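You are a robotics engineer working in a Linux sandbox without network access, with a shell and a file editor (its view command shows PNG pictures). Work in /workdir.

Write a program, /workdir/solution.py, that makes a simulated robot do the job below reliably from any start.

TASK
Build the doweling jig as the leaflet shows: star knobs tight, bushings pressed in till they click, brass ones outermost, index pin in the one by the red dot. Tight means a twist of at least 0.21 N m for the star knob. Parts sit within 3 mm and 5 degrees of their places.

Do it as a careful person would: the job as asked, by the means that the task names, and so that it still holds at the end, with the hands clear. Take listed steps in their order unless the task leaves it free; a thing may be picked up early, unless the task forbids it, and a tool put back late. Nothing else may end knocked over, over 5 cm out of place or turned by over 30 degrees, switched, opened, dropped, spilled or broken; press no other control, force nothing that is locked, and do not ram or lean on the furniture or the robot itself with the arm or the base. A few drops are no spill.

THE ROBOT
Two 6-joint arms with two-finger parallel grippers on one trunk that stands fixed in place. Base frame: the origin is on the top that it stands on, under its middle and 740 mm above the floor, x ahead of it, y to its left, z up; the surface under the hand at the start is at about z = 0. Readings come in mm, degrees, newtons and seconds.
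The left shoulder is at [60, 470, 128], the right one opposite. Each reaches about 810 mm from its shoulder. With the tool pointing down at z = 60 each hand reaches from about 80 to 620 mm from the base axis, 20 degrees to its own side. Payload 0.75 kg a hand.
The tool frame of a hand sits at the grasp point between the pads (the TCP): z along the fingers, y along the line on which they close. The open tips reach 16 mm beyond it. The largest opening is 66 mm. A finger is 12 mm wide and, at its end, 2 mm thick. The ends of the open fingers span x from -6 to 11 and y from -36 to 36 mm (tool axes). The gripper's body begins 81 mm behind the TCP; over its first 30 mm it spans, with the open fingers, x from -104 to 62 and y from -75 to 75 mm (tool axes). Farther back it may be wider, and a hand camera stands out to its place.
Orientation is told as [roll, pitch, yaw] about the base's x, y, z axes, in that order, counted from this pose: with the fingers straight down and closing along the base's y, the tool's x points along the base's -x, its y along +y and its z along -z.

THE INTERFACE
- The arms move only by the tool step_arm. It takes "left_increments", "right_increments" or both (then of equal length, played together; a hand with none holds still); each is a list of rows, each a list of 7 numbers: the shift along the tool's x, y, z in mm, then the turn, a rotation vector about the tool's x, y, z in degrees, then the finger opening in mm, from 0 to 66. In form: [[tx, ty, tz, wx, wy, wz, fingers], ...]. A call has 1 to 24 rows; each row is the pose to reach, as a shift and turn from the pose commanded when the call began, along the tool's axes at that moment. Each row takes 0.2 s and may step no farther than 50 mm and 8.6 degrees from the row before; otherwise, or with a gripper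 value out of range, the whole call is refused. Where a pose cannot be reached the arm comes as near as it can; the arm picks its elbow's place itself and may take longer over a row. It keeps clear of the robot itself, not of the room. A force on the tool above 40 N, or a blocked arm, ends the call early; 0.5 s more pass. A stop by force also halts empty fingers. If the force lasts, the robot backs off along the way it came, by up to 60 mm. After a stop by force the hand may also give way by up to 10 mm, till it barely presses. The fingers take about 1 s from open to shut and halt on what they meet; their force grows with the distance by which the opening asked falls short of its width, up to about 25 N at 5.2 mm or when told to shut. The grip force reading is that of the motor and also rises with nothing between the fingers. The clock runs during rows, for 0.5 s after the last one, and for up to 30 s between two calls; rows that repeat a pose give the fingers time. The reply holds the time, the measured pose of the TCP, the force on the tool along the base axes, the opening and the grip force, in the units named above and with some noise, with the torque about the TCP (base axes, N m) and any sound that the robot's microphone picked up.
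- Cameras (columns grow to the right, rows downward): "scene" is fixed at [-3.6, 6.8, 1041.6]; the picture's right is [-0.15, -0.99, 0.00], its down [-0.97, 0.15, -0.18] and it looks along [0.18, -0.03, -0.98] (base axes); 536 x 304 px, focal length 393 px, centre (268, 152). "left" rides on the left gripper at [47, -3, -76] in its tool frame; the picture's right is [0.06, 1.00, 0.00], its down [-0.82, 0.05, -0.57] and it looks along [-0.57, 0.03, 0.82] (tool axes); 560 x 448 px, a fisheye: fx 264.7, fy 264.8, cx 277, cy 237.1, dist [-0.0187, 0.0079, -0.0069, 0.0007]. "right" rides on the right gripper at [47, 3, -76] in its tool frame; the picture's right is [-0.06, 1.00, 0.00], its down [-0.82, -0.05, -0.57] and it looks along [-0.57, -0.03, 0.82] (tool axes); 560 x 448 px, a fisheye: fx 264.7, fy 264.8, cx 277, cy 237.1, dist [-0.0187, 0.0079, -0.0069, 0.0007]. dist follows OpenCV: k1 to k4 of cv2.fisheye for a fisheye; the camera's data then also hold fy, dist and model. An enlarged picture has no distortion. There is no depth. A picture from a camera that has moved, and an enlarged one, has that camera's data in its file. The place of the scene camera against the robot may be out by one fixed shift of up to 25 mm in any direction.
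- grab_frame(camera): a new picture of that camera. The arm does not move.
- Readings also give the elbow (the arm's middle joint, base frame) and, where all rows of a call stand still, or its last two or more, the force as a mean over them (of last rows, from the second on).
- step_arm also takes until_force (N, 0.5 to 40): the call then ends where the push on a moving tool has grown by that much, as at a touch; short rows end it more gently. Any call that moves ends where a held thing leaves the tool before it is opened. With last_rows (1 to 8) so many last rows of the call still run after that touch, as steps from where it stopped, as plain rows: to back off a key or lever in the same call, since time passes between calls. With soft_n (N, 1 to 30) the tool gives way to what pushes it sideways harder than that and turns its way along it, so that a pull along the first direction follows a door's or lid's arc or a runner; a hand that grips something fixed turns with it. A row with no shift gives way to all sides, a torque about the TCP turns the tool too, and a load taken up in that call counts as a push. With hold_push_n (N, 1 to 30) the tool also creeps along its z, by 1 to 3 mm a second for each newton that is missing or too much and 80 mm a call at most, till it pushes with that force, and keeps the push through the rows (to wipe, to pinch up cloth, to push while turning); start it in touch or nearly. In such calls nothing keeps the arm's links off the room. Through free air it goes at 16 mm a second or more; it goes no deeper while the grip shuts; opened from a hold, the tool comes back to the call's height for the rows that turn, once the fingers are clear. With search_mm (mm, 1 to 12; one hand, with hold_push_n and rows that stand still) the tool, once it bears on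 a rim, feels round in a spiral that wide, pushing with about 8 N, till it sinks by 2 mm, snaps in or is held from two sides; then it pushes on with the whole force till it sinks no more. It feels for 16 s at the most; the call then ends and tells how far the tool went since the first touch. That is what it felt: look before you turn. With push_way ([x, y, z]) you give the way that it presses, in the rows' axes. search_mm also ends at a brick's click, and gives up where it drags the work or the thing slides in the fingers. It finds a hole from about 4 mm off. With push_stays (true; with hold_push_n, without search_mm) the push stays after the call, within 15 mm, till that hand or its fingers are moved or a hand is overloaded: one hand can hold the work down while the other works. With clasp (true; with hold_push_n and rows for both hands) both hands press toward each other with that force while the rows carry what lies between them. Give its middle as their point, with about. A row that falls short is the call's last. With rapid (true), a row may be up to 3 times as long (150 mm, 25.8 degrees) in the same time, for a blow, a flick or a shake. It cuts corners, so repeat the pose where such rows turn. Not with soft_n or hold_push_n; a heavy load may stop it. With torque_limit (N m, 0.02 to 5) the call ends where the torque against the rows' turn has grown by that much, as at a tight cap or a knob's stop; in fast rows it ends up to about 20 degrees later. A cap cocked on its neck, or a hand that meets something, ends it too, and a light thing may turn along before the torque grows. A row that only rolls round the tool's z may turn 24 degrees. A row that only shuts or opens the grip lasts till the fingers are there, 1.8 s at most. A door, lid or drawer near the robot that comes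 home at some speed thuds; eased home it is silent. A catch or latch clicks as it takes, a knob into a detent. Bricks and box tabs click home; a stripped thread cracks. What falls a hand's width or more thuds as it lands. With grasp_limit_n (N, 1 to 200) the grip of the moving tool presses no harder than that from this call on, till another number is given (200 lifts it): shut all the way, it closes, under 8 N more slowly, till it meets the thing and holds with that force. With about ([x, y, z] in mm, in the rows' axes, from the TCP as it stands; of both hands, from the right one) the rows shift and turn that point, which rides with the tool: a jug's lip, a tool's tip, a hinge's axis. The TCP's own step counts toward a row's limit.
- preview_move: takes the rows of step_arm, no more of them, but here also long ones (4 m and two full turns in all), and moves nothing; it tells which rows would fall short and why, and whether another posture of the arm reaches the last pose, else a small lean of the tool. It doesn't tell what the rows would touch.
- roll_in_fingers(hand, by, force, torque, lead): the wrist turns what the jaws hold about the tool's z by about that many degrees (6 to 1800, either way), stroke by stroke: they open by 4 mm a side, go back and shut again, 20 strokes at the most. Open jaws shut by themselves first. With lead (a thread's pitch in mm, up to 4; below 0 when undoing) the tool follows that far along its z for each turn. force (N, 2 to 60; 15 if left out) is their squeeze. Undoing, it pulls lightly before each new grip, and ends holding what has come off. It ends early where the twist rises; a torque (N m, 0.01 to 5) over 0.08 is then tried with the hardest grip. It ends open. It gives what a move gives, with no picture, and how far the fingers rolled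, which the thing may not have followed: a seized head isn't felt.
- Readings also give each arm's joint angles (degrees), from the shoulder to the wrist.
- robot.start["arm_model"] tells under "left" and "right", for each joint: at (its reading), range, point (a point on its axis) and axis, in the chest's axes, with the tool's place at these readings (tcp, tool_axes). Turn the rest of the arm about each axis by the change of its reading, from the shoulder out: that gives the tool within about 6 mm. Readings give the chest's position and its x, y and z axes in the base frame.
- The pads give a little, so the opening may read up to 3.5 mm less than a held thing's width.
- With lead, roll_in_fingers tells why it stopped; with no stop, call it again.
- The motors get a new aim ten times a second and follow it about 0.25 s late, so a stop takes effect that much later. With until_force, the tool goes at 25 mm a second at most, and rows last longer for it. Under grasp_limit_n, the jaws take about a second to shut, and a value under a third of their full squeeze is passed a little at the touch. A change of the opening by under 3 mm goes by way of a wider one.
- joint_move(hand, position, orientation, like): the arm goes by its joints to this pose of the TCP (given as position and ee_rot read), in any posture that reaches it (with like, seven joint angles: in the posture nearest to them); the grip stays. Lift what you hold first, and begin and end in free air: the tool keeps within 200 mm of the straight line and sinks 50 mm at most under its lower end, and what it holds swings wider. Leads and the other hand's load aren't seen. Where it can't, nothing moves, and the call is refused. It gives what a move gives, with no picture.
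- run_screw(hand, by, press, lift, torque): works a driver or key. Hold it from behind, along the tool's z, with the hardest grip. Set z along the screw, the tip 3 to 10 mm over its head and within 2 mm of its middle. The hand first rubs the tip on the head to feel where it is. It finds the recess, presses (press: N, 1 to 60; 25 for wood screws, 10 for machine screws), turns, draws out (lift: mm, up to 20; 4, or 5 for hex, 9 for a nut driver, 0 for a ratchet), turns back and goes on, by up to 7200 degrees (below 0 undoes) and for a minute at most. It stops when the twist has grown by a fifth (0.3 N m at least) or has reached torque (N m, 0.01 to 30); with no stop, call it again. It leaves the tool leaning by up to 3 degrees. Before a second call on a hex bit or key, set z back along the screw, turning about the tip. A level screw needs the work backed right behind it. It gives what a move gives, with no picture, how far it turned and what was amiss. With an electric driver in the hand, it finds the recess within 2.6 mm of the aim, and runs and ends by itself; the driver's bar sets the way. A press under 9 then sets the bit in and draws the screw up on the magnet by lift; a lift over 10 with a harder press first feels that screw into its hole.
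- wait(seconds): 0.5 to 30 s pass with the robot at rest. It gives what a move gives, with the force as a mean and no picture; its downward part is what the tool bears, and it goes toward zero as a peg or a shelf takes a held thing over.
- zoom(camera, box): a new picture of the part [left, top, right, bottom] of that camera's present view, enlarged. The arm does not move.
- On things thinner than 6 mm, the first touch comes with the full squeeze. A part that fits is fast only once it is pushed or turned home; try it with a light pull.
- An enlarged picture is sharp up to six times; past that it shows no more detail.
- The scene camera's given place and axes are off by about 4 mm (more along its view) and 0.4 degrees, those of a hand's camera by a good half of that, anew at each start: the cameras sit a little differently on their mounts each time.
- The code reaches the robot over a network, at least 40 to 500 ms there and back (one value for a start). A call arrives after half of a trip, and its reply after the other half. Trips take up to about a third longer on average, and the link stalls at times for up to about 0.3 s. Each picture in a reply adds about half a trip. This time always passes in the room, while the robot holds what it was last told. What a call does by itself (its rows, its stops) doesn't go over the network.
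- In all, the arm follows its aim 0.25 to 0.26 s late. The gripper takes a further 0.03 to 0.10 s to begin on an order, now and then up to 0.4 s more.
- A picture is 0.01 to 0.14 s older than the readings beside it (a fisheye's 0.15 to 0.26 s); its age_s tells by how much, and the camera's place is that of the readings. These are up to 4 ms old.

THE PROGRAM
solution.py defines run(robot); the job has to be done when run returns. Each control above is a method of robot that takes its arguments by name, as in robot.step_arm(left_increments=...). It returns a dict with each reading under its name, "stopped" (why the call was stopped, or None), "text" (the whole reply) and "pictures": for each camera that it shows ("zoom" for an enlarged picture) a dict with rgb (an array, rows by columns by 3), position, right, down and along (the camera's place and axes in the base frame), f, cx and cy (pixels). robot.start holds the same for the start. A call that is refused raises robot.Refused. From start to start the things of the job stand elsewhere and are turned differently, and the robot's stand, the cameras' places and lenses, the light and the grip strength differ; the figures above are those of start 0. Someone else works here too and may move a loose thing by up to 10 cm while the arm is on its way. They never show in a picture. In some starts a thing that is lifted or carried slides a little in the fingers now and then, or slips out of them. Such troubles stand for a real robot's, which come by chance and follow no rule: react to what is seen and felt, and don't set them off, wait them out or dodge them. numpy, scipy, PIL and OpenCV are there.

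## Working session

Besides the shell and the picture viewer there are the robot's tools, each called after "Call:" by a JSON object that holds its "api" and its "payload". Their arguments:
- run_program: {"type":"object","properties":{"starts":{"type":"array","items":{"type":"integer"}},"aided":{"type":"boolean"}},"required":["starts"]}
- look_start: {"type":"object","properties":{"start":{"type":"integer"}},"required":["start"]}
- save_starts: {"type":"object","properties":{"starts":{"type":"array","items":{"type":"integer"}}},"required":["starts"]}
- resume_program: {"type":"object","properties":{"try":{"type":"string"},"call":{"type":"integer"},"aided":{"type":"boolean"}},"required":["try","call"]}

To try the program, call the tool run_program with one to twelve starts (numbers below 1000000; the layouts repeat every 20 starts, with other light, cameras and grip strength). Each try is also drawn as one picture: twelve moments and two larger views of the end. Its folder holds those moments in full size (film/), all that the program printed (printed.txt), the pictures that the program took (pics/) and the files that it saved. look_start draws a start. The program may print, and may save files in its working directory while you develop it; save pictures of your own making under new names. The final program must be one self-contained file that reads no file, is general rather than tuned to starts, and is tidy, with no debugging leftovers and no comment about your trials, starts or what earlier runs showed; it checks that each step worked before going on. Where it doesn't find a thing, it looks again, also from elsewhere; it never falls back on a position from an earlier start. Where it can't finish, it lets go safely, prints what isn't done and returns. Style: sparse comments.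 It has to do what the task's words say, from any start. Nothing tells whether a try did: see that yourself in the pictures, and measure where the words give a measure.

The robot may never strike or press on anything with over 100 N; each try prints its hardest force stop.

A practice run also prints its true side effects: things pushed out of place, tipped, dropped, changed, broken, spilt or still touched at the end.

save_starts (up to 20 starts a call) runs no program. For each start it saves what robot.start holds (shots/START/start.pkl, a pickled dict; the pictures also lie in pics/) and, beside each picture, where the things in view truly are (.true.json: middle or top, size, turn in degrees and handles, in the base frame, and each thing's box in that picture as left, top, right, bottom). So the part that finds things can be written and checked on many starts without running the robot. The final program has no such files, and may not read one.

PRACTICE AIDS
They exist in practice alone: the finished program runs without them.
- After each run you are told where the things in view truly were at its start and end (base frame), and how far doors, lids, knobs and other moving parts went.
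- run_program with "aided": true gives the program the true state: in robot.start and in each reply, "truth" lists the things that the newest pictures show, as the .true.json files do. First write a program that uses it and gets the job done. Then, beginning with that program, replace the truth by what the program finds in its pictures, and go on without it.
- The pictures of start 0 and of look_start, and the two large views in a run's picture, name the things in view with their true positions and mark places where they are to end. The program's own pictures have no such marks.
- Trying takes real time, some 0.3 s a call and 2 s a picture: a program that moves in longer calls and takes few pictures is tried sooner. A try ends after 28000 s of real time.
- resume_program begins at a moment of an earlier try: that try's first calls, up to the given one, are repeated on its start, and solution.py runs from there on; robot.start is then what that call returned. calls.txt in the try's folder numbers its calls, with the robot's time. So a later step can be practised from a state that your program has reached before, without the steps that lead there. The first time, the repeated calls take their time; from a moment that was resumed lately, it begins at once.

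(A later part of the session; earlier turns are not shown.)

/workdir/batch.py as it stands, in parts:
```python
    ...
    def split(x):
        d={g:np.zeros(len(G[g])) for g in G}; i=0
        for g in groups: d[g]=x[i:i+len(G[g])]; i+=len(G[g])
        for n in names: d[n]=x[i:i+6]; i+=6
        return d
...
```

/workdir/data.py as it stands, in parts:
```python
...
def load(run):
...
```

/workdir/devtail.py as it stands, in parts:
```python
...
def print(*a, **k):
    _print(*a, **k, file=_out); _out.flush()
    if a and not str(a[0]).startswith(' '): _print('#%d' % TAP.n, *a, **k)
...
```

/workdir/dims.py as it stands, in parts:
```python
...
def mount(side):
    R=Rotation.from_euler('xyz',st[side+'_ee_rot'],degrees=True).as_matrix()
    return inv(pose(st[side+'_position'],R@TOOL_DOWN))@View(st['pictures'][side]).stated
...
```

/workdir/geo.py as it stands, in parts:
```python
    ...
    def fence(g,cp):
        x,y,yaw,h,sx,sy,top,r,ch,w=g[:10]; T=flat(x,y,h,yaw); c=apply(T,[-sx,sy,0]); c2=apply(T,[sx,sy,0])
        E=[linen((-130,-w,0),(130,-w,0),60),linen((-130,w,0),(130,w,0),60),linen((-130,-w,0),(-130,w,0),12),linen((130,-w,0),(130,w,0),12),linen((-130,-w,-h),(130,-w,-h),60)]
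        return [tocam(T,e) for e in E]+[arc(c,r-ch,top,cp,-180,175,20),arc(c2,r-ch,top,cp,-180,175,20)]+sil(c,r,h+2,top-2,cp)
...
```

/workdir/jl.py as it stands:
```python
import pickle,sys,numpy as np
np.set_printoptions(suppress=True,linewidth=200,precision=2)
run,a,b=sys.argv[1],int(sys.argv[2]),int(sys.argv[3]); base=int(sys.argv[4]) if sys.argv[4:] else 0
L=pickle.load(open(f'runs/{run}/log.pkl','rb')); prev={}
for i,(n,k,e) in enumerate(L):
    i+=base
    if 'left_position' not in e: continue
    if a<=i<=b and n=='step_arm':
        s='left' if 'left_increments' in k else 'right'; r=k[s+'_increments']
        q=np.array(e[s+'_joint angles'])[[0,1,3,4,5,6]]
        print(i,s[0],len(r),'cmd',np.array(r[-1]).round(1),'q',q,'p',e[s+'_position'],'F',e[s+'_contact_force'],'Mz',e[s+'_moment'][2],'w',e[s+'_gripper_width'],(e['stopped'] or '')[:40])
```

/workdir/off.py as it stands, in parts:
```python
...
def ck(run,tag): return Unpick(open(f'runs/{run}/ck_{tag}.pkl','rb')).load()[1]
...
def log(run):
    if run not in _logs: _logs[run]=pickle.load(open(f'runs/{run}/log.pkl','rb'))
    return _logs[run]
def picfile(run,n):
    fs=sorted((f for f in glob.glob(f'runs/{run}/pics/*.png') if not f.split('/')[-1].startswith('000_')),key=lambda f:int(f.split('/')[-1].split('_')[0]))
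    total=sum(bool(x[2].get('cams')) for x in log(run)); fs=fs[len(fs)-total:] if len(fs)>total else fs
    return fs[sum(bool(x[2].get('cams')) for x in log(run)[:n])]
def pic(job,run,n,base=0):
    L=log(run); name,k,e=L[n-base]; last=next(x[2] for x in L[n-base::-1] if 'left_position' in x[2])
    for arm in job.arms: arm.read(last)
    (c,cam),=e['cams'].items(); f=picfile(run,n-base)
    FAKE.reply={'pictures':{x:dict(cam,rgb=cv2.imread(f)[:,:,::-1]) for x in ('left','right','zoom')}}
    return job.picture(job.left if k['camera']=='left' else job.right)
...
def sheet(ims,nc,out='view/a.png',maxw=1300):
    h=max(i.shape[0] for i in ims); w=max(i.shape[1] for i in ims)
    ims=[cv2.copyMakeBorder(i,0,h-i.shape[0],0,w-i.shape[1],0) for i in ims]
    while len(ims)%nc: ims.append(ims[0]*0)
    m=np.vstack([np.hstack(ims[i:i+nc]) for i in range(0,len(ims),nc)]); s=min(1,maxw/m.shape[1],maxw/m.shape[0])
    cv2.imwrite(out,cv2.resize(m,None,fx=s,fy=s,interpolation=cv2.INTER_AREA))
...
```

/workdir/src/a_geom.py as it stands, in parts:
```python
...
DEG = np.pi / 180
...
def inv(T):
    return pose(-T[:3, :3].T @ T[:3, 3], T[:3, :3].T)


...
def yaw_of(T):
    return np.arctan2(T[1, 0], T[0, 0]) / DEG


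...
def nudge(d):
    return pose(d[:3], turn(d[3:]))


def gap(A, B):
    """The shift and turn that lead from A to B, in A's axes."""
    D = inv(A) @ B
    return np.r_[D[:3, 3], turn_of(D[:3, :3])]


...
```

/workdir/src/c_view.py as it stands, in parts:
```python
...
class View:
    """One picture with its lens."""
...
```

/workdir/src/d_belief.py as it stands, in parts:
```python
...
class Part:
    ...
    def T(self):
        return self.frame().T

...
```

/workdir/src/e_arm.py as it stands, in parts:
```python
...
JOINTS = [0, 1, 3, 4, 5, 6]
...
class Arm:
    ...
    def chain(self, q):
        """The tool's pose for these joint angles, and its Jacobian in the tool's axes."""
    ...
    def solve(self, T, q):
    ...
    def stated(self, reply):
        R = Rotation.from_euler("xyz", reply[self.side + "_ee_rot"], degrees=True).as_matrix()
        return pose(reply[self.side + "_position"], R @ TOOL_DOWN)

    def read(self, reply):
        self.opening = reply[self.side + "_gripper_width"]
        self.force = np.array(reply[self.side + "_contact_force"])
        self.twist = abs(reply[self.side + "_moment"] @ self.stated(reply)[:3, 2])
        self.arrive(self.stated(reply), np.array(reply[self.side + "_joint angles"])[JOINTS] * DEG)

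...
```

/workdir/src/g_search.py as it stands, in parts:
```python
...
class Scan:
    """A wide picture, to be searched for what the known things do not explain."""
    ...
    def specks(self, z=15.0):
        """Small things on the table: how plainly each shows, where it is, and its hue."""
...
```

```bash
cd /workdir && sed -n '/pockets/,/step 1/p' runs/015_start49/detail.txt | cut -c1-420; python - <<'E'
exec(open('off.py').read())
run='015_start49'; j=ck(run,41); L=log(run)
ns=[i for i,(n,k,e) in enumerate(L[:30]) if n=='grab_frame']
for p in j.knobs: p.known=False
for n in ns:
    s=Scan(j,pic(j,run,n)); print(n,[(round(float(a),2),b[:2].round().tolist(),c) for a,b,c in s.specks()])
E
sed -n '/step 3/,/#107/p' runs/015_start56/detail.txt | cut -c1-200; python jl.py 015_start56 92 102 | cut -c1-220
```

```text
   pockets [0.0, 0.86, 0.0, 0.81, 0.8, 0.86, 0.75, 0.75] [0.0, 0.03, 0.0, 0.0, 0.04, 0.0, 0.3, 0.0] [0.0, 0.11, 0.0, 0.07, 0.15, 0.32, 0.43, 0.1]
  #36 match bushing block ok  q1.00 n79 s1 [-0.1 -0.3  0. ]
  #37 match bushing block ok  q1.00 n64 s0 [0.1 0.1 0. ]
  #37 trial bushing q0.33 n39 s1
  #37 trial bushing q0.81 n37 s0
  #37 trial bushing q0.85 n39 s1
  #37 trial bushing q0.83 n35 s1
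  #37 trial bushing q0.84 n38 s1
  #37 trial bushing q0.79 n15 s0
  #37 trial bushing q0.81 n36 s1
   pockets [0.0, 0.86, 0.0, 0.85, 0.83, 0.86, 0.75, 0.81] [0.0, 0.03, 0.0, 0.0, 0.04, 0.06, 0.3, 0.0] [0.0, 0.11, 0.0, 0.07, 0.15, 0.37, 0.43, 0.1]
  #39 trial star knob q0.89 n146 s11
  #39 trial star knob q0.44 n154 s15
  #39 trial star knob q0.87 n148 s13
  #41 trial star knob q0.85 n91 s10
  #41 trial star knob q0.43 n83 s7
  #41 trial star knob q0.84 n94 s11
  found [('bushing', [380, -247, 36]), ('fence', [317, -3, 30]), ('plate', [317, 424, 21]), ('washer ', [197, 281, 10]), ('index p', [409, -269, 52]), ('washer', [197, 255, 26]), ('washer', [197, 306, 26]), ('star kn', [93, -202, 24]), ('star kn', [93, -202, 24]), ('steel b', [356, -273, 45]), ('steel b', [349, -174, 45]), ('steel b', [360, -323, 45]), ('steel b', [404, -220, 45]), ('brass b', [353, -224, 45]), ('bra
 == step 1 lay_fence call 41 t 86
3 [(0.54, [107.0, -218.0], 'grey'), (0.27, [181.0, -584.0], 'grey'), (0.22, [243.0, -582.0], 'grey'), (0.2, [429.0, -578.0], 'grey'), (0.19, [367.0, -580.0], 'grey'), (0.19, [681.0, -322.0], 'grey'), (0.19, [683.0, -488.0], 'grey'), (0.19, [681.0, -442.0], 'grey')]
5 [(0.27, [271.0, 248.0], 'grey'), (0.27, [245.0, 250.0], 'yellow'), (0.24, [93.0, -204.0], 'grey'), (0.19, [185.0, -68.0], 'grey')]
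7 [(0.45, [197.0, -75.0], 'grey'), (0.19, [263.0, -577.0], 'grey'), (0.18, [679.0, -357.0], 'grey'), (0.17, [399.0, -573.0], 'grey'), (0.17, [521.0, -573.0], 'grey'), (0.17, [429.0, -573.0], 'grey'), (0.16, [609.0, -135.0], 'grey'), (0.16, [313.0, -573.0], 'grey')]
9 [(0.29, [101.0, -202.0], 'grey'), (0.29, [-123.0, -124.0], 'yellow'), (0.24, [191.0, -70.0], 'grey'), (0.18, [299.0, -152.0], 'grey'), (0.16, [287.0, -58.0], 'grey'), (0.15, [51.0, -52.0], 'grey')]
11 [(0.33, [88.0, -202.0], 'grey'), (0.28, [188.0, -70.0], 'grey'), (0.2, [-88.0, -20.0], 'grey'), (0.18, [60.0, -18.0], 'grey')]
13 [(0.3, [-124.0, -143.0], 'yellow'), (0.29, [192.0, -71.0], 'grey'), (0.28, [176.0, -417.0], 'grey'), (0.27, [100.0, -205.0], 'grey'), (0.26, [-104.0, -341.0], 'grey'), (0.22, [248.0, -575.0], 'grey'), (0.21, [-92.0, -313.0], 'grey'), (0.21, [-116.0, -315.0], 'yellow')]
17 [(0.45, [192.0, 730.0], 'yellow'), (0.36, [242.0, 388.0], 'yellow'), (0.32, [362.0, 682.0], 'yellow'), (0.32, [254.0, 682.0], 'yellow'), (0.31, [252.0, 264.0], 'grey'), (0.31, [310.0, 268.0], 'grey'), (0.2, [684.0, 466.0], 'grey'), (0.2, [372.0, 732.0], 'grey')]
19 [(0.39, [96.0, -190.0], 'grey'), (0.32, [242.0, 386.0], 'grey'), (0.29, [188.0, -56.0], 'grey')]
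21 [(0.4, [352.0, 687.0], 'yellow'), (0.35, [312.0, 679.0], 'yellow'), (0.3, [242.0, 391.0], 'grey'), (0.23, [210.0, -43.0], 'grey'), (0.19, [334.0, 371.0], 'grey'), (0.19, [292.0, 383.0], 'grey'), (0.18, [308.0, 265.0], 'grey'), (0.17, [250.0, 263.0], 'grey')]
23 [(0.5, [104.0, -185.0], 'grey'), (0.36, [312.0, 263.0], 'yellow'), (0.32, [190.0, -55.0], 'grey'), (0.31, [248.0, 259.0], 'yellow'), (0.21, [-108.0, 119.0], 'yellow'), (0.2, [336.0, 55.0], 'grey'), (0.18, [-86.0, 21.0], 'grey')]
25 [(0.38, [98.0, -193.0], 'grey'), (0.3, [190.0, -59.0], 'grey'), (0.2, [-90.0, 5.0], 'grey'), (0.16, [68.0, 103.0], 'grey')]
27 [(0.41, [250.0, 261.0], 'yellow'), (0.34, [286.0, 263.0], 'yellow'), (0.33, [192.0, -55.0], 'grey'), (0.25, [-108.0, 137.0], 'yellow'), (0.2, [252.0, 379.0], 'grey'), (0.18, [-86.0, 25.0], 'grey'), (0.16, [-88.0, 103.0], 'grey')]
 == step 3 fit_washer call 84 t 163
  #87 match washer ok  q0.79 n275 s10 / q0.77 n275 s6 [-0.9  1.   1.4]
  #97 match washer ok  q0.90 n263 s1 [0.2 0.  0.6] grip [ 1.5 -0.   9.4] tilt 0.3
  #99 match washer ok  q0.90 n270 s0 [ 0. -0. -0.] grip [ 1.5 -0.   9.4] tilt 0.3
  #101 step_arm STOP: stopped in row 6 (left hand): the force on the tool passed its limit at 53 N (the readings are from after the stop); the
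Trying again: the left arm stopped in row 6 (left hand): the force on the tool passed its limit at 53 N (the readings are from after the stop); the commanded pose is now the measured one.
  #105 match washer ok  q0.88 n270 s0 [ 0. -0.  0.] grip [ 1.5 -0.   9.4] tilt 0.3
  #107 step_arm STOP: stopped in row 6 (left hand): the force on the tool passed its limit at 49 N (the readings are from after the stop); the
92 l 5 cmd [ 0.4 -0.  -0.   0.   0.1 -0.  37.2] q [ 60.1  -6.4 136.8  -2.1  48.2  -3.2] p [193.8, 247.9, 38.8] F [0.0, 0.0, 0.5] Mz -0.04 w 37.1 
93 l 5 cmd [ 0.2 -0.  -0.   0.   0.1 -0.  37.2] q [ 60.2  -6.4 136.9  -2.3  47.9  -3. ] p [194.4, 247.5, 38.6] F [3.1, -3.0, 1.6] Mz -0.02 w 37.1 
94 l 3 cmd [ 1.5 -0.2  4.1  0.1  0.9  0.  37.2] q [ 60.1  -5.8 136.9  -2.2  48.7  -3. ] p [192.1, 250.7, 35.8] F [-1.4, 4.0, 0.9] Mz 0.04 w 37.1 
95 l 2 cmd [0. 0. 0. 0. 0. 0. 0.] q [ 60.2  -5.8 136.9  -2.4  48.7  -3. ] p [192.4, 250.9, 35.8] F [-0.1, 1.3, 3.4] Mz 0.09 w 21.3 
96 l 6 cmd [ -3.    1.2 -19.1  -0.1  -0.7  -0.1   0. ] q [ 60.3  -7.4 135.4  -2.3  52.4  -3. ] p [192.4, 250.9, 49.2] F [-1.1, -0.8, -8.8] Mz -0.04 w 21.3 
98 l 10 cmd [-40.1  99.7   3.3  -0.1   1.5 -15.3   0. ] q [ 43.    2.9 121.6  -2.1  55.3  -5.4] p [300.0, 254.5, 55.0] F [1.2, -1.0, 5.8] Mz -0.01 w 21.3 
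100 l 7 cmd [-2.8 -3.3 38.7  0.2 -0.2  0.4  0. ] q [ 43.2   6.9 123.3  -2.3  49.5  -5.1] p [301.6, 251.2, 25.6] F [-5.4, 5.5, 29.0] Mz 0.03 w 21.3 
101 l 9 cmd [ 1.2  1.3 12.1 -0.   0.3  0.2  0. ] q [ 43.3   6.7 123.4  -2.4  49.3  -5. ] p [301.7, 251.2, 25.8] F [3.1, -2.7, 4.3] Mz 0.09 w 21.3 stopped in row 6 (left hand): the force 
```

```bash
cd /workdir && sed -n '/step 3/,/#322/p' runs/015_start45/detail.txt | grep -v "trial" | cut -c1-200 | head -130
```

```text
 == step 3 fit_washer call 86 t 184
  #88 match washer ok  q0.82 n282 s7 / q0.83 n282 s4 [-1.   0.7  1.2]
  #94 match washer ok  q0.89 n280 s0 [0.5 0.1 0. ] grip [ 2.8  0.5 10.5] tilt 0.5
  #96 match plate ok  q0.84 n157 s2 / q0.85 n157 s0 [ 0.3  0.5 -0.3]
  #98 match washer ok  q0.91 n211 s0 [-0.  -0.  -0.1] grip [ 2.7  0.5 10.6] tilt 0.4
  #98 match plate ok  q1.00 n83 s0 [0.1 0.  0. ]
  #104 aimed [-0.5  0.7  6.8] [-0.1  0.2  0.1] F [-4.6 11.2 -0.3] w 22.1
  #105 dipped [ 0.   0.2 -6.1] [-0.1  0.8  0.2] F [-4.5 10.2  0.3] w 22.1
  #109 match plate ok  q0.87 n120 s0 / q0.87 n120 s0 [-0.4 -0.3 -0.2]
  #110 match washer ok  q0.87 n206 s4 [-0.8  0.6 -0.2]
 == step 4 fit_washer call 110 t 221
  #112 match washer ok  q0.87 n286 s6 / q0.87 n286 s6 [-0.4  0.1  1.6]
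  #118 match washer ok  q0.84 n279 s1 / q0.84 n279 s0 [ 0.5 -0.4  0.2] grip [ 2.   0.5 10.7] tilt 0.4
  #120 match plate ok  q0.89 n76 s1 [ 0.3  0.6 -0.2]
  #122 match washer ok  q0.91 n196 s1 [-0.  -0.  -0.1] grip [ 1.9  0.5 10.7] tilt 0.3
  #122 match plate ok  q0.94 n153 s4 [ 0.5  0.1 -0.1]
  #127 aimed [-0.2 -0.8  2.5] [ 0.2 -0.7 -0.1] F [ 1.2 -1.2  2.1] w 22.1
  #128 dipped [ 0.1 -0.7 -1.1] [ 0.2 -0.3 -0.1] F [0.4 0.7 3.2] w 22.1
  #129 wiggled [-0.5  0.8 -3.2] [ 0.5  0.2 -0.1] F [ 0.  -1.2  2.4] w 22.1
  #133 match plate ok  q0.90 n100 s2 [-0.7  0.9 -0.1]
  #134 match washer ok  q0.78 n194 s1 [ 0.2  0.3 -0. ]
 == step 5 fit_knob call 134 t 264
  #137 match star knob ok  q0.64 n246 s8 / q0.65 n243 s5 [ 0.2  0.4 -1.3]
  #142 match star knob ok  q0.90 n245 s0 [-0.3  0.3 -0.3] grip [-1.   0.3  0.1] tilt 0.7
  #145 match plate ok  q0.91 n95 s3 [ 0.1  1.1 -0.2]
  #147 match star knob ok  q0.91 n234 s0 [-0.  -0.   0.1] grip [-1.1  0.3  0. ] tilt 0.6
  #147 match plate ok  q0.92 n154 s11 [0.1 0.3 1.6]
  #147 aimed [0.3 0.4 4.8] [0.2 0.6 0.2] F [0.1 1.3 4.1] w 28.8
  #148 dipped [ 1.  -0.6 -2.5] [0.1 0.1 0.2] F [-1.8 -3.8  7.8] w 28.8
   stroke 156 [295.6 -37.2  73.8] twist 0.06 [-4.3 -8.5  7.1]
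   regrip [295.5 -37.9  68.7] 26.9 idle 0.03 0.015777047936459048 [-5.1 -8.7  0.2]
   stroke 276 [295.8 -37.6  68.1] twist 0.06 [-0.4 -2.3  3.2]
   regrip [296.9 -38.2  67. ] 26.6 idle 0.08 0.034594461773060796 [1.1 1.4 1.3]
   stroke 396 [295.9 -37.5  66.6] twist 0.04 [3.  3.1 1.3]
   regrip [296.1 -37.4  66.4] 26.6 idle 0.06 0.04006707558246473 [-0.7 -2.7 -0.2]
   stroke 515 [295.8 -38.3  65.8] twist 0.02 [2.7 3.9 2.9]
   regrip [296.6 -38.5  66.2] 26.6 idle 0.02 0.005685610772190398 [ -6.5 -11.6   0.7]
   stroke 635 [295.8 -37.7  65.4] twist 0.01 [3.4 4.3 3.3]
   regrip [296.6 -37.9  65.4] 26.6 idle 0.06 0.05171049226999198 [1.2 1.9 1.8]
   stroke 755 [295.8 -37.6  65.2] twist 0.07 [3.4 5.1 2.1]
   regrip [296.7 -38.3  64.8] 26.6 idle 0.01 0.0057700942985023165 [-2.7 -6.  -0.4]
   stroke 874 [295.5 -38.2  64.7] twist 0.05 [2.8 3.7 0.1]
   regrip [296.7 -37.9  64.4] 26.6 idle 0.03 0.033371745008686254 [-3.2 -7.   1.3]
   stroke 994 [295.7 -37.9  63.7] twist 0.03 [5.7 8.6 4. ]
   regrip [296.2 -38.2  63.9] 26.6 idle 0.0 0.03758535426229411 [1.1 2.7 2.6]
   stroke 1113 [295.8 -37.9  63.5] twist 0.07 [-0.3 -0.9  0.1]
   regrip [296.9 -38.5  63.6] 26.6 idle 0.05 0.018264566806339814 [3.  3.  3.1]
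   stroke 1233 [295.8 -38.3  63.4] twist 0.07 [ 0.  -1.1  1.3]
   regrip [296.  -38.6  62.9] 26.2 idle 0.02 0.0031325237980022115 [-3.2 -6.7  0.6]
   stroke 1352 [296.1 -38.1  62.4] twist 0.02 [-0.9 -2.  -0.3]
   regrip [296.2 -38.2  62.4] 26.2 idle 0.01 0.05323554288623666 [-1.3 -1.6  0.5]
   stroke 1472 [296.  -38.3  62.3] twist 0.07 [-2.7 -5.2  0. ]
   regrip [296.2 -39.   62.1] 26.2 idle 0.03 0.03880740984641002 [2.  2.3 2.5]
   stroke 1592 [295.9 -38.3  61.9] twist 0.09 [-1.5 -4.4 -0.1]
   regrip [297.  -38.4  61.9] 26.6 idle 0.02 0.02557612164368232 [1.9 3.9 3.3]
  #188 step_arm STOP: stopped in row 10 (right hand): the torque grew by the amount asked; the commanded pose is now the measured one
   stroke 1697 [296.2 -38.4  61.8] twist 0.20 [3.  5.6 0.6]
   step 0.17   step 0.21   regrip [295.5 -39.2  60.8] 26.2 idle 0.0 0.027222135762862483 [-4.4 -9.3 -0.4]
   step 0.26   step 0.34   tight after 1708
  #198 match plate ok  q0.92 n179 s2 [ 2.1 -0.5  0.5]
  #199 match star knob ok  q0.78 n251 s7 [-0.8 -0.  -1.9]
 == step 6 fit_knob call 199 t 427
  #202 match star knob ok  q0.69 n268 s7 / q0.67 n268 s7 [ 0.1  0.1 -0.9]
  #209 match star knob ok  q0.95 n236 s1 [-0.   0.5  0. ] grip [1.2 0.4 0.1] tilt 1.4
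  #212 match plate ok  q0.99 n91 s2 [-0.1 -0.   0.5]
  #214 match star knob ok  q0.91 n208 s0 [-0.   0.  -0.1] grip [1.1 0.4 0.2] tilt 1.4
  #214 match plate ok  q0.99 n54 s5 [ 0.4 -0.3  0.4]
  #219 aimed [-0.4  0.4  9.5] [ 0.9 -0.3 -0.2] F [ 0.8 16.8  0.8] w 28.8
  #220 dipped [-1.  -0.9 -2.4] [-0.2  0.2 -0.2] F [ -2.  -17.7  -0.6] w 28.8
   stroke 226 [112.4  72.6  74.5] twist 0.06 [ -0.6 -14.    2.4]
   regrip [111.3  71.9  70.3] 28.2 idle 0.06 0.01149154575407105 [0.2 0.5 1.9]
   stroke 405 [110.4  72.3  69.1] twist 0.05 [0.6 1.7 1.4]
   regrip [108.2  72.7  69.6] 30.7 idle 0.05 0.005006879583517539 [ -1.7 -11.9  -0.1]
   stroke 584 [111.   71.6  69. ] twist 0.05 [-0.3 -3.   2. ]
   regrip [105.9  71.6  66.5] 26.6 idle 0.0 0.04150624287776829 [ -2.7 -14.2   0.4]
   stroke 764 [109.2  71.7  65.5] twist 0.05 [1.  7.  0.6]
   regrip [109.7  70.8  65.1] 26.6 idle 0.03 0.016051385209352856 [1.2 7.9 2.5]
   stroke 944 [107.1  71.6  65.1] twist 0.04 [-1.   3.6 -0.1]
   regrip [108.9  72.2  68.8] 28.8 idle 0.04 0.003859563297001053 [ 2.  14.1  7.6]
   stroke 1123 [110.7  71.8  68. ] twist 0.02 [-0.6 -8.9 -0.4]
   regrip [110.7  70.9  66. ] 26.9 idle 0.03 0.0039633161410733 [ -0.6 -11.1   0. ]
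   stroke 1302 [108.1  72.8  64.7] twist 0.08 [ 1.2 16.1  4.3]
   regrip [109.1  70.8  64.8] 26.9 idle 0.01 0.01620296317768375 [-1.3 -5.3 -0.2]
   stroke 1482 [109.2  71.2  63.3] twist 0.07 [ 0.  -3.6  0.1]
   regrip [109.4  71.2  64.4] 26.9 idle 0.02 0.024613587737996014 [-0.3  3.9  2. ]
   stroke 1661 [108.2  72.   63.7] twist 0.03 [0.3 4.3 1.2]
   regrip [109.   71.2  62.8] 26.6 idle 0.0 0.004555278463410176 [0.4 7.6 1.9]
  #248 step_arm STOP: stopped in row 11 (right hand): the torque grew by the amount asked; the commanded pose is now the measured one
   stroke 1781 [108.5  71.6  62.4] twist 0.15 [0.2 5.  1.9]
   step 0.16   step 0.22   step 0.23   step 0.36   tight after 1794
  #256 match plate BAD q0.24 n214 s0 / q0.25 n215 s1 [0. 0. 0.]
Trying again: the plate is not where it was.
  #277 match star knob BAD q0.31 n260 s2 / q0.45 n258 s5 [0. 0. 0.]
Trying again: the star knob is not where it was.
```

```bash
cd /workdir && python - <<'E'
exec(open('off.py').read())
for run in ('015_start41','015_start45'):
    j=ck(run,0); L=log(run)
    for i,(n,k,e) in enumerate(L):
        if n in('grab_frame','zoom') and (66<i<125 if run.endswith('41') else 195<i<258):
            a=j.left if k['camera']=='left' else j.right; last=next(x[2] for x in L[i::-1] if 'left_position' in x[2])
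            (c,cam),=e['cams'].items(); v=View(dict(cam,rgb=np.zeros((4,4,3))))
            print(run[-2:],i,gap(a.stated(last),v.stated@inv(a.mount))[:3],last[a.side+'_contact_force'],end=' | ')
    print()
E
grep -n "wait" runs/015_start41/calls.txt; python - <<'E'
import pickle
L=pickle.load(open('/workdir/runs/015_start41/log.pkl','rb'))
for i in (82,83,97,98,111,112,127,128): e=L[i][2]; print(i,L[i][0],e['left_position'],e['left_contact_force'],e['left_moment'])
E
```

```text
41 69 [-1.79 -0.51  0.12] [-1.8, 6.2, -0.5] | 41 70 [-1.78 -0.51  0.12] [-1.8, 6.2, -0.5] | 41 73 [-1.52 -0.4   0.23] [7.5, -25.9, -1.7] | 41 86 [-1.6  -0.02  0.1 ] [5.6, -18.5, -2.0] | 41 87 [-1.61 -0.01 -0.  ] [5.6, -18.5, -2.0] | 41 90 [-1.61  0.05 -0.15] [-0.7, -1.4, 2.5] | 41 101 [-1.61 -0.26 -0.04] [6.1, -18.6, -3.0] | 41 102 [-1.58 -0.34 -0.15] [6.1, -18.6, -3.0] | 41 105 [-1.87 -0.    0.13] [0.6, 0.9, 2.4] | 41 115 [-1.55 -0.66  0.29] [4.1, -18.9, -3.4] | 41 116 [-1.57 -0.65  0.19] [4.1, -18.9, -3.4] | 41 119 [-1.58 -0.51  0.22] [-1.6, 4.1, 0.2] | 
45 198 [-0.08 -0.92 -0.1 ] [1.3, 0.8, -5.9] | 45 199 [-0.07 -0.94 -0.29] [1.3, 0.8, -5.9] | 45 202 [-0.02 -0.4   0.23] [1.0, 1.2, 4.4] | 45 209 [-0.12 -0.21 -0.12] [0.3, 0.6, -8.1] | 45 212 [-0.22 -0.61  0.09] [-1.3, -18.2, -2.0] | 45 214 [ 0.14 -0.63 -0.18] [1.5, 20.7, 0.4] | 45 256 [ 0.13 -0.27 -0.03] [0.1, 2.8, -6.4] | 
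83:83 167.8 s wait
98:98 195.5 s wait
112:112 221.6 s wait
128:128 250.8 s wait
82 step_arm [202.3, -65.7, 75.9] [-4.2, 12.0, -0.8] [-0.2, -0.1, -0.02]
83 wait [202.3, -65.8, 75.9] [-4.0, 11.9, -0.3] [-0.18, -0.13, 0.02]
97 step_arm [202.1, -66.6, 76.1] [-0.4, 2.2, 6.4] [0.51, -0.01, -0.06]
98 wait [202.1, -66.6, 76.1] [-0.9, 1.7, 6.3] [0.45, 0.0, -0.05]
111 step_arm [202.0, -68.5, 75.8] [-2.8, 8.8, 3.1] [-0.13, 0.11, 0.02]
112 wait [202.0, -68.5, 75.8] [-1.5, 7.3, 4.1] [-0.19, 0.13, -0.01]
127 step_arm [201.5, -67.9, 75.4] [-1.4, 4.2, 6.7] [0.2, 0.2, 0.0]
128 wait [201.5, -67.9, 75.4] [-0.9, 4.0, 6.8] [0.14, 0.18, -0.01]
```

```bash
cd /workdir && python - <<'E'
exec(open('off.py').read())
for run in sorted(x.split('/')[-1] for x in glob.glob('runs/01[45]_*')):
    j=ck(run,0); L=log(run); D={'left':[],'right':[]}
    for i,(n,k,e) in enumerate(L):
        if n in('grab_frame','zoom'):
            a=j.left if k['camera']=='left' else j.right; last=next(x[2] for x in L[i::-1] if 'left_position' in x[2])
            (c,cam),=e['cams'].items(); v=View(dict(cam,rgb=np.zeros((4,4,3))))
            if n=='grab_frame': D[a.side].append(gap(a.stated(last),v.stated@inv(a.mount))/np.r_[1,1,1,DEG,DEG,DEG])
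    for s,d in D.items(): print(run,s,np.mean(d,0),np.std(d,0),getattr(j,s).mount[:3,3])
print(L[0][2]['cams0']['left']); print(L[3][2]['cams']); print(L[3][2]['text'])
E
```

```text
014_start12 left [-0.39  0.3  -0.12 -0.03 -0.04 -0.02] [0.72 0.63 0.12 0.06 0.06 0.02] [ 47.55  -3.28 -75.65]
014_start12 right [ 0.12  0.24  0.03 -0.04 -0.05 -0.02] [0.24 0.24 0.14 0.06 0.06 0.02] [ 46.88   2.58 -75.64]
014_start20 left [-0.42  1.25 -0.08 -0.1  -0.1   0.04] [0.48 0.68 0.13 0.08 0.09 0.03] [ 47.07  -3.75 -75.68]
014_start20 right [ 0.32  0.18 -0.25 -0.03 -0.13  0.02] [0.19 0.16 0.17 0.1  0.07 0.03] [ 46.49   2.82 -75.44]
014_start24 left [ 1.09 -0.56  0.08  0.08  0.04  0.02] [0.53 0.56 0.1  0.06 0.05 0.03] [ 46.18  -2.28 -75.76]
014_start24 right [-0.17 -0.48  0.02  0.05  0.02  0.03] [0.24 0.33 0.17 0.06 0.05 0.04] [ 47.15   3.26 -75.67]
015_start41 left [-1.31 -0.1   0.13 -0.02  0.02  0.03] [0.67 0.49 0.17 0.04 0.03 0.03] [ 47.72  -2.91 -75.72]
015_start41 right [ 0.09  0.26  0.03 -0.01  0.01 -0.02] [0.22 0.3  0.15 0.02 0.05 0.03] [ 47.04   2.52 -75.63]
015_start45 left [ 0.48 -0.47 -0.07 -0.01 -0.08  0.04] [0.63 0.66 0.16 0.05 0.04 0.03] [ 46.28  -2.08 -75.66]
015_start45 right [-0.04 -0.42 -0.08 -0.05 -0.05 -0.01] [0.25 0.32 0.18 0.05 0.05 0.03] [ 46.97   3.39 -75.64]
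015_start47 left [-0.76 -1.12 -0.22  0.12 -0.07  0.02] [0.57 0.46 0.13 0.04 0.03 0.02] [ 47.41  -2.39 -75.51]
015_start47 right [-0.45  0.08 -0.1   0.04 -0.01 -0.03] [0.31 0.22 0.17 0.06 0.04 0.03] [ 47.53   2.7  -75.64]
015_start49 left [ 0.24  0.61  0.3  -0.01 -0.02 -0.01] [0.41 0.68 0.14 0.03 0.04 0.02] [ 46.64  -3.58 -75.95]
015_start49 right [ 0.18 -0.03  0.14 -0.03 -0.01 -0.01] [0.26 0.27 0.12 0.04 0.04 0.02] [ 46.75   2.9  -75.72]
015_start52 left [ 0.19  0.46  0.05 -0.03  0.06 -0.04] [0.48 0.62 0.19 0.08 0.07 0.03] [ 46.57  -3.35 -75.68]
015_start52 right [ 0.4  -0.4  -0.1   0.02  0.14 -0.04] [0.34 0.21 0.16 0.06 0.1  0.03] [ 46.77   3.18 -75.44]
015_start56 left [ 0.63  0.33  0.05 -0.04 -0.   -0.  ] [0.36 0.44 0.15 0.03 0.03 0.03] [ 46.78  -3.04 -75.46]
015_start56 right [ 0.21  0.03 -0.02 -0.04  0.02  0.05] [0.14 0.18 0.17 0.03 0.04 0.03] [ 46.78   2.84 -75.65]
{'position': array([270.6, 151.5, 296. ]), 'right': array([-0.06,  1.  ,  0.01]), 'down': array([0.82, 0.04, 0.57]), 'along': array([ 0.57,  0.04, -0.82]), 'f': 264.7, 'cx': 277.0, 'cy': 237.1, 'fy': 264.8, 'dist': array([-0.02,  0.01, -0.01,  0.  ]), 'model': 'fisheye', 'age_s': 0.241}
{'right': {'position': array([ 302. , -350.2,  365.7]), 'right': array([ 1.  , -0.03, -0.  ]), 'down': array([-0.03, -0.82,  0.58]), 'along': array([-0.02, -0.58, -0.82]), 'f': 264.7, 'cx': 277.0, 'cy': 237.1, 'fy': 264.8, 'dist': array([-0.02,  0.01, -0.01,  0.  ]), 'model': 'fisheye', 'age_s': 0.17}}
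taken
```

```bash
cd /workdir && python - <<'E'
exec(open('off.py').read())
for run in sorted(x.split('/')[-1] for x in glob.glob('runs/015_*')):
    j=ck(run,0); L=log(run); D={'left':[],'right':[]}
    for i,(n,k,e) in enumerate(L):
        if n in('grab_frame','zoom'):
            a=j.left if k['camera']=='left' else j.right; last=next(x[2] for x in L[i::-1] if 'left_position' in x[2])
            (c,cam),=e['cams'].items(); D[a.side].append((a.stated(last),cam['position'],a.solve(a.stated(last),np.array(last[a.side+'_joint angles'])[JOINTS]*DEG)/DEG-np.array(last[a.side+'_joint angles'])[JOINTS]))
    for s,d in D.items():
        A=np.vstack([np.c_[T[:3,:3],np.eye(3)[:,:2]] for T,p,_ in d]); b=np.concatenate([p-T[:3,3] for T,p,_ in d])
        x=np.linalg.lstsq(A,b,rcond=None)[0]; print(run,s,len(d),'m',x[:3],'w',x[3:],'res',(A@x-b).reshape(-1,3).std(0),'dq',np.mean([e for _,_,e in d],0),np.std([e for _,_,e in d],0))
E
```

```text
015_start41 left 24 m [ 47.06  -2.82 -75.65] w [-1.08 -0.03] res [0.15 0.21 0.16] dq [-0.02  0.07 -0.09 -0.02  0.02 -0.01] [0.05 0.05 0.06 0.04 0.06 0.04]
015_start41 right 14 m [ 47.05   2.86 -75.63] w [ 0.01 -0.29] res [0.13 0.17 0.16] dq [-0.01 -0.03  0.06 -0.01 -0.01 -0.01] [0.03 0.04 0.06 0.03 0.06 0.04]
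015_start45 left 38 m [ 46.96  -2.79 -75.71] w [0.81 0.5 ] res [0.19 0.14 0.17] dq [-0.01  0.06 -0.06 -0.01 -0.01 -0.02] [0.04 0.04 0.07 0.05 0.06 0.05]
015_start45 right 41 m [ 47.05   2.83 -75.67] w [-0.07  0.3 ] res [0.16 0.16 0.17] dq [-0.01 -0.02  0.06 -0.01 -0.04  0.  ] [0.04 0.05 0.07 0.04 0.05 0.05]
015_start47 left 23 m [ 47.05  -2.83 -75.7 ] w [-0.86  0.25] res [0.17 0.17 0.13] dq [ 0.02  0.04 -0.07 -0.    0.03 -0.  ] [0.04 0.04 0.05 0.04 0.05 0.05]
015_start47 right 17 m [ 46.96   2.82 -75.72] w [-0.14 -0.28] res [0.17 0.15 0.14] dq [-0.02 -0.02  0.03  0.    0.01 -0.03] [0.04 0.03 0.05 0.05 0.04 0.04]
015_start49 left 21 m [ 47.03  -2.8  -75.64] w [ 0.25 -0.78] res [0.14 0.13 0.14] dq [ 0.01 -0.03  0.01 -0.   -0.02 -0.03] [0.05 0.06 0.09 0.04 0.07 0.04]
015_start49 right 15 m [ 46.98   2.89 -75.63] w [ 0.21 -0.08] res [0.15 0.16 0.17] dq [ 0.03  0.   -0.04 -0.    0.05  0.06] [0.04 0.06 0.06 0.04 0.05 0.05]
015_start52 left 25 m [ 46.97  -2.84 -75.72] w [ 0.53 -0.48] res [0.16 0.16 0.2 ] dq [ 0.   -0.05  0.09  0.01 -0.04  0.01] [0.04 0.05 0.09 0.05 0.07 0.05]
015_start52 right 50 m [ 47.     2.81 -75.66] w [0.19 0.1 ] res [0.16 0.16 0.15] dq [ 0.04  0.01 -0.01  0.    0.    0.05] [0.04 0.05 0.07 0.04 0.05 0.05]
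015_start56 left 24 m [ 47.34  -2.85 -75.41] w [0.54 0.21] res [0.14 0.11 0.14] dq [-0.03 -0.05  0.05  0.01  0.   -0.03] [0.04 0.05 0.05 0.05 0.05 0.05]
015_start56 right 12 m [ 47.01   2.85 -75.66] w [-0.    0.14] res [0.19 0.12 0.16] dq [ 0.03  0.06 -0.06 -0.02  0.03  0.02] [0.04 0.03 0.05 0.04 0.05 0.06]
```

```bash
cd /workdir && cat > tq2.py <<'E'
exec(open('off.py').read())
from scipy.optimize import least_squares
def segments(run,side):
    j=ck(run,0); L=log(run); a=getattr(j,side); s=side
    cmd=C0=a.stated(L[0][2]); rec=[]; segs=[]; qp=a.q
    for i,(n,k,e) in enumerate(L):
        if n!='step_arm' or s+'_increments' not in k: continue
        rows=np.array(k[s+'_increments']); before=cmd
        cmd=cmd@nudge(np.r_[rows[-1,:3],rows[-1,3:6]*DEG])
        q=a.solve(a.stated(e),np.array(e[s+'_joint angles'])[JOINTS]*DEG)
        if e['stopped']: segs.append((C0,rec)); rec=[]; cmd=C0=a.stated(e); qp=q; continue
        rec.append((i,cmd,q,qp,e[s+'_gripper_width'],rows,before)); qp=q
    segs.append((C0,rec)); out=[]
    for n,(C0,rec) in enumerate(segs):
        if len(rec)<8: continue
        Js=[a.chain(r[2]) for r in rec]
        def lags(d):
            D=C0@nudge(np.r_[d[:3],d[3:]*DEG])@inv(C0)
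            return np.array([np.linalg.solve(J,gap(T,D@r[1])) for (T,J),r in zip(Js,rec)])/DEG
        d=least_squares(lambda d:np.r_[(lags(d)[:,[0,3,4,5]]).ravel(),0.3*(lags(d)[:,2]+.48),d*0.01],np.zeros(6),loss='soft_l1',f_scale=0.2).x
        q0=a.solve(C0,rec[0][2]); first=np.linalg.solve(a.chain(q0)[1],np.r_[d[:3],d[3:]*DEG])/DEG
        if n: print(run,side,'after stop',len(rec),'lag at the stop',first)
        D=C0@nudge(np.r_[d[:3],d[3:]*DEG])@inv(C0)
        for r,l,(T,J) in zip(rec,lags(d),Js):
            c=[a.solve(D@r[6]@nudge(np.r_[x[:3],x[3:6]*DEG]),r[2]) for x in r[5][-5:]]
            out.append(np.r_[np.linalg.norm((T[:3,3]-a.shoulder)[:2]),r[4],(r[2]-r[3])/DEG,l,(c[-1]-c[0])/DEG,r[2]/DEG])
    return out
R={}
for run in sorted(x.split('/')[-1] for x in glob.glob('runs/01[45]_*')):
    for side in ('left','right'): R[run,side]=np.array(segments(run,side))
pickle.dump(R,open('lags.pkl','wb'))
A=np.vstack([v for v in R.values() if len(v)])
for jn in range(6):
  print('joint',jn)
  for lo,hi in ((150,260),(260,360),(360,460),(460,520),(520,600)):
    for plate in (0,1):
        m=(A[:,0]>lo)&(A[:,0]<=hi)&(((abs(A[:,1]-57.6)<.5)|(abs(A[:,1]-35.3)<.5))==plate)
        o=''
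        for sg in (-1,1):
            k=m&(sg*A[:,2+jn]>0.4)&(sg*A[:,14+jn]>0.1)
            o+='  n%3d %5.2f sd %.2f'%(k.sum(),np.median(A[k,8+jn]),A[k,8+jn].std()) if k.sum()>2 else ' '*20
        if jn in(1,2,4) or not plate and lo in (150,520): print('  ',lo,hi,'load' if plate else '    ',o)
E
python tq2.py
```

```text
014_start20 right after stop 9 lag at the stop [-0.28 -1.26 -0.04  0.18 -0.69 -0.89]
014_start20 right after stop 9 lag at the stop [-0.26 -1.14 -0.08 -0.1  -0.51 -1.05]
014_start20 right after stop 10 lag at the stop [-0.26 -1.04 -0.15 -0.2  -0.39 -1.03]
014_start20 right after stop 8 lag at the stop [-0.35 -1.24  0.07 -0.02 -0.41 -1.33]
015_start45 right after stop 53 lag at the stop [ 0.09 -0.94 -0.5   0.02  0.12 -1.18]
015_start45 right after stop 28 lag at the stop [-0.02 -0.83 -0.44 -0.01 -0.05 -1.05]
015_start52 right after stop 48 lag at the stop [-0.   -1.11 -0.23 -0.06 -0.05 -0.97]
joint 0
   150 260        n 99 -0.09 sd 0.21  n 23  0.12 sd 0.18
   520 600        n  4 -0.18 sd 0.10  n  4  0.05 sd 0.19
joint 1
   150 260        n 64 -0.77 sd 0.27  n 32 -0.08 sd 0.22
   150 260 load   n  6 -1.05 sd 0.30                    
   260 360        n 62 -1.12 sd 0.23  n 67 -0.14 sd 0.23
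   260 360 load   n  6 -1.58 sd 0.22                    
   360 460        n 10 -1.59 sd 0.29  n 71 -0.18 sd 0.20
   360 460 load   n  6 -2.23 sd 0.18  n  8 -0.42 sd 0.20
   460 520        n  9 -2.03 sd 0.23  n 20 -0.11 sd 0.32
   460 520 load   n 10 -2.41 sd 0.19  n 21 -0.49 sd 0.19
   520 600        n 12 -2.28 sd 0.29  n 22 -0.22 sd 0.29
   520 600 load   n  6 -2.65 sd 0.20  n 28 -0.40 sd 0.33
joint 2
   150 260        n 40 -0.85 sd 0.21  n 73 -0.05 sd 0.19
   150 260 load   n  4 -0.80 sd 0.12                    
   260 360        n 48 -0.93 sd 0.22  n 72 -0.02 sd 0.23
   260 360 load   n  5 -0.90 sd 0.12                    
   360 460        n 69 -0.94 sd 0.36  n 10 -0.06 sd 0.27
   360 460 load   n  5 -0.81 sd 0.35  n  9  0.08 sd 0.26
   460 520        n 17 -0.96 sd 0.50  n  7 -0.04 sd 0.31
   460 520 load   n 13 -0.93 sd 0.25  n 20 -0.09 sd 0.26
   520 600        n 27 -0.82 sd 0.53  n 13 -0.35 sd 0.51
   520 600 load   n 25 -1.15 sd 0.57  n 22 -0.07 sd 0.35
joint 3
   150 260        n  5 -0.02 sd 0.08  n 10  0.07 sd 0.15
   520 600                            n  3  0.08 sd 0.07
joint 4
   150 260        n 52 -0.24 sd 0.21  n 73  0.11 sd 0.19
   150 260 load                       n  6  0.23 sd 0.11
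   260 360        n 63 -0.13 sd 0.26  n 41  0.16 sd 0.17
   260 360 load                       n  4  0.14 sd 0.05
   360 460        n 21 -0.10 sd 0.23  n 52  0.15 sd 0.24
   360 460 load   n  8 -0.15 sd 0.23  n  3  0.14 sd 0.07
   460 520        n 12 -0.11 sd 0.29  n 18  0.19 sd 0.39
   460 520 load   n 22 -0.37 sd 0.31  n 10  0.22 sd 0.29
   520 600        n 18 -0.11 sd 0.31  n 31  0.02 sd 0.26
   520 600 load   n 32 -0.35 sd 0.28  n 27  0.25 sd 0.36
joint 5
   150 260        n 36 -0.13 sd 0.19  n 80  0.19 sd 0.24
   520 600        n 21 -0.22 sd 0.15  n 32  0.46 sd 0.78
```

```bash
cd /workdir && python - <<'E'
exec(open('off.py').read())
ims=[]
for run,tag in (('015_start56',84),('015_start49',41)):
    j=ck(run,tag); L=log(run); print(run,[(p.name[:5],p.T[:2,3].round().tolist()) for p in j.parts[:9] if p.known])
    ims.append(cv2.resize((j.clutter[::-1,::-1]*255).astype(np.uint8),None,fx=1.8,fy=1.8,interpolation=0)[:,:,None].repeat(3,2))
    ns=[i for i,(n,k,e) in enumerate(L[:30]) if n=='grab_frame']
    ims+= [cv2.imread(picfile(run,ns[k])) for k in (8,9)]
sheet(ims,3,maxw=1500)
for run,tag in (('015_start45','199'),('015_start45','256_r'),('015_start45','277_r'),('015_start52','180_r')):
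    j=ck(run,tag); print(run,tag,j.fence.last[:3,3] if not j.fence.known else j.fence.T[:3,3],yaw_of(j.fence.last if not j.fence.known else j.fence.T),j.block.T[:3,3])
E
sed -n '/step 5/,/#183/p' runs/015_start52/detail.txt | grep -v regrip| cut -c1-200
```

```text
015_start56 [('bushi', [311.0, -180.0]), ('fence', [236.0, 26.0]), ('plate', [240.0, 36.0]), ('washe', [190.0, 281.0]), ('index', [340.0, -201.0]), ('washe', [190.0, 256.0]), ('washe', [190.0, 306.0]), ('star ', [127.0, -191.0]), ('star ', [174.0, -83.0])]
015_start49 [('bushi', [380.0, -247.0]), ('fence', [317.0, -3.0]), ('plate', [317.0, 424.0]), ('washe', [197.0, 281.0]), ('index', [409.0, -269.0]), ('washe', [197.0, 255.0]), ('washe', [197.0, 306.0]), ('star ', [93.0, -202.0]), ('star ', [93.0, -202.0])]
015_start45 199 [203.12  16.75  30.11] -30.854421224087222 [ 215.47 -242.87   36.29]
015_start45 256_r [203.58  16.85  30.16] -30.955811077177167 [ 215.9  -242.65   36.33]
015_start45 277_r [172.36 -16.91  29.98] 125.86149489921192 [ 215.77 -242.73   36.34]
015_start52 180_r [243.47 -44.84  30.04] 20.36401615237132 [ 299.3  -260.69   36.38]
 == step 5 fit_knob call 129 t 259
  #132 match star knob ok  q0.67 n253 s4 / q0.63 n250 s5 [ 0.4 -0.3 -0.7]
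  #138 match star knob ok  q0.89 n236 s3 [-1.   0.9 -0.4] grip [-0.5  0.2  0.6] tilt 2.2
  #141 match plate ok  q0.98 n191 s12 [1.3 2.  0.5]
  #143 match star knob ok  q0.86 n239 s0 / q0.86 n239 s0 [-0.1 -0.1  0.1] grip [-0.9  0.4  0.6] tilt 2.3
  #143 match plate ok  q0.88 n118 s2 [ 0.   0.3 -0.3]
  #148 aimed [-0.7 -0.2  3.9] [ 0.7 -0.4  0. ] F [-3.9 -6.4 -0.8] w 28.9
  #149 dipped [-0.9 -0.  -2.5] [ 0.5 -0.9  0. ] F [-2.2 -2.   6.2] w 28.9
   stroke 299 [344.7  -5.6  72.4] twist 0.08 [ -7.2 -12.    1. ]
   stroke 316 [344.9  -5.5  72.3] twist 0.07 [-2.7 -5.1  4.1]
   stroke 614 [341.2  -3.6  67.5] twist 0.07 [ -8.8 -13.8  -0.7]
   stroke 913 [343.4  -5.8  65.7] twist 0.11 [-1.  -0.6  1.3]
   stroke 1212 [343.4  -5.6  64.6] twist 0.05 [ 6.9 11.2  4.7]
   stroke 1510 [343.5  -5.9  63.3] twist 0.05 [-3.1 -4.3  0.1]
  #166 step_arm STOP: stopped in row 22 (right hand): the torque grew by the amount asked; the commanded pose is now the measured one
   stroke 1779 [343.1  -3.6  63.9] twist 0.12 [4.3 6.8 1.9]
   step 0.37   tight after 1806
  #180 match plate BAD q0.24 n221 s1 / q0.25 n222 s2 [0. 0. 0.]
Trying again: the plate is not where it was.
  #191 trial fence q0.79 n51 s2
Trying again: the fence is nowhere to be seen.
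  #205 trial fence q0.60 n60 s2
  #209 trial fence q0.70 n95 s0
  #213 trial fence q0.67 n84 s0
Trying again: the fence is nowhere to be seen.
Trying again: the fence is nowhere to be seen.
  #237 trial fence q0.70 n73 s2
  #241 trial fence q0.72 n95 s1
Stopped: the fence is nowhere to be seen. Not done: star knob, star knob, steel bushing, steel bushing, steel bushing, steel bushing, brass bushing, brass bushing, index pin.
sim 568 s real 890 s cpu 34 s
```

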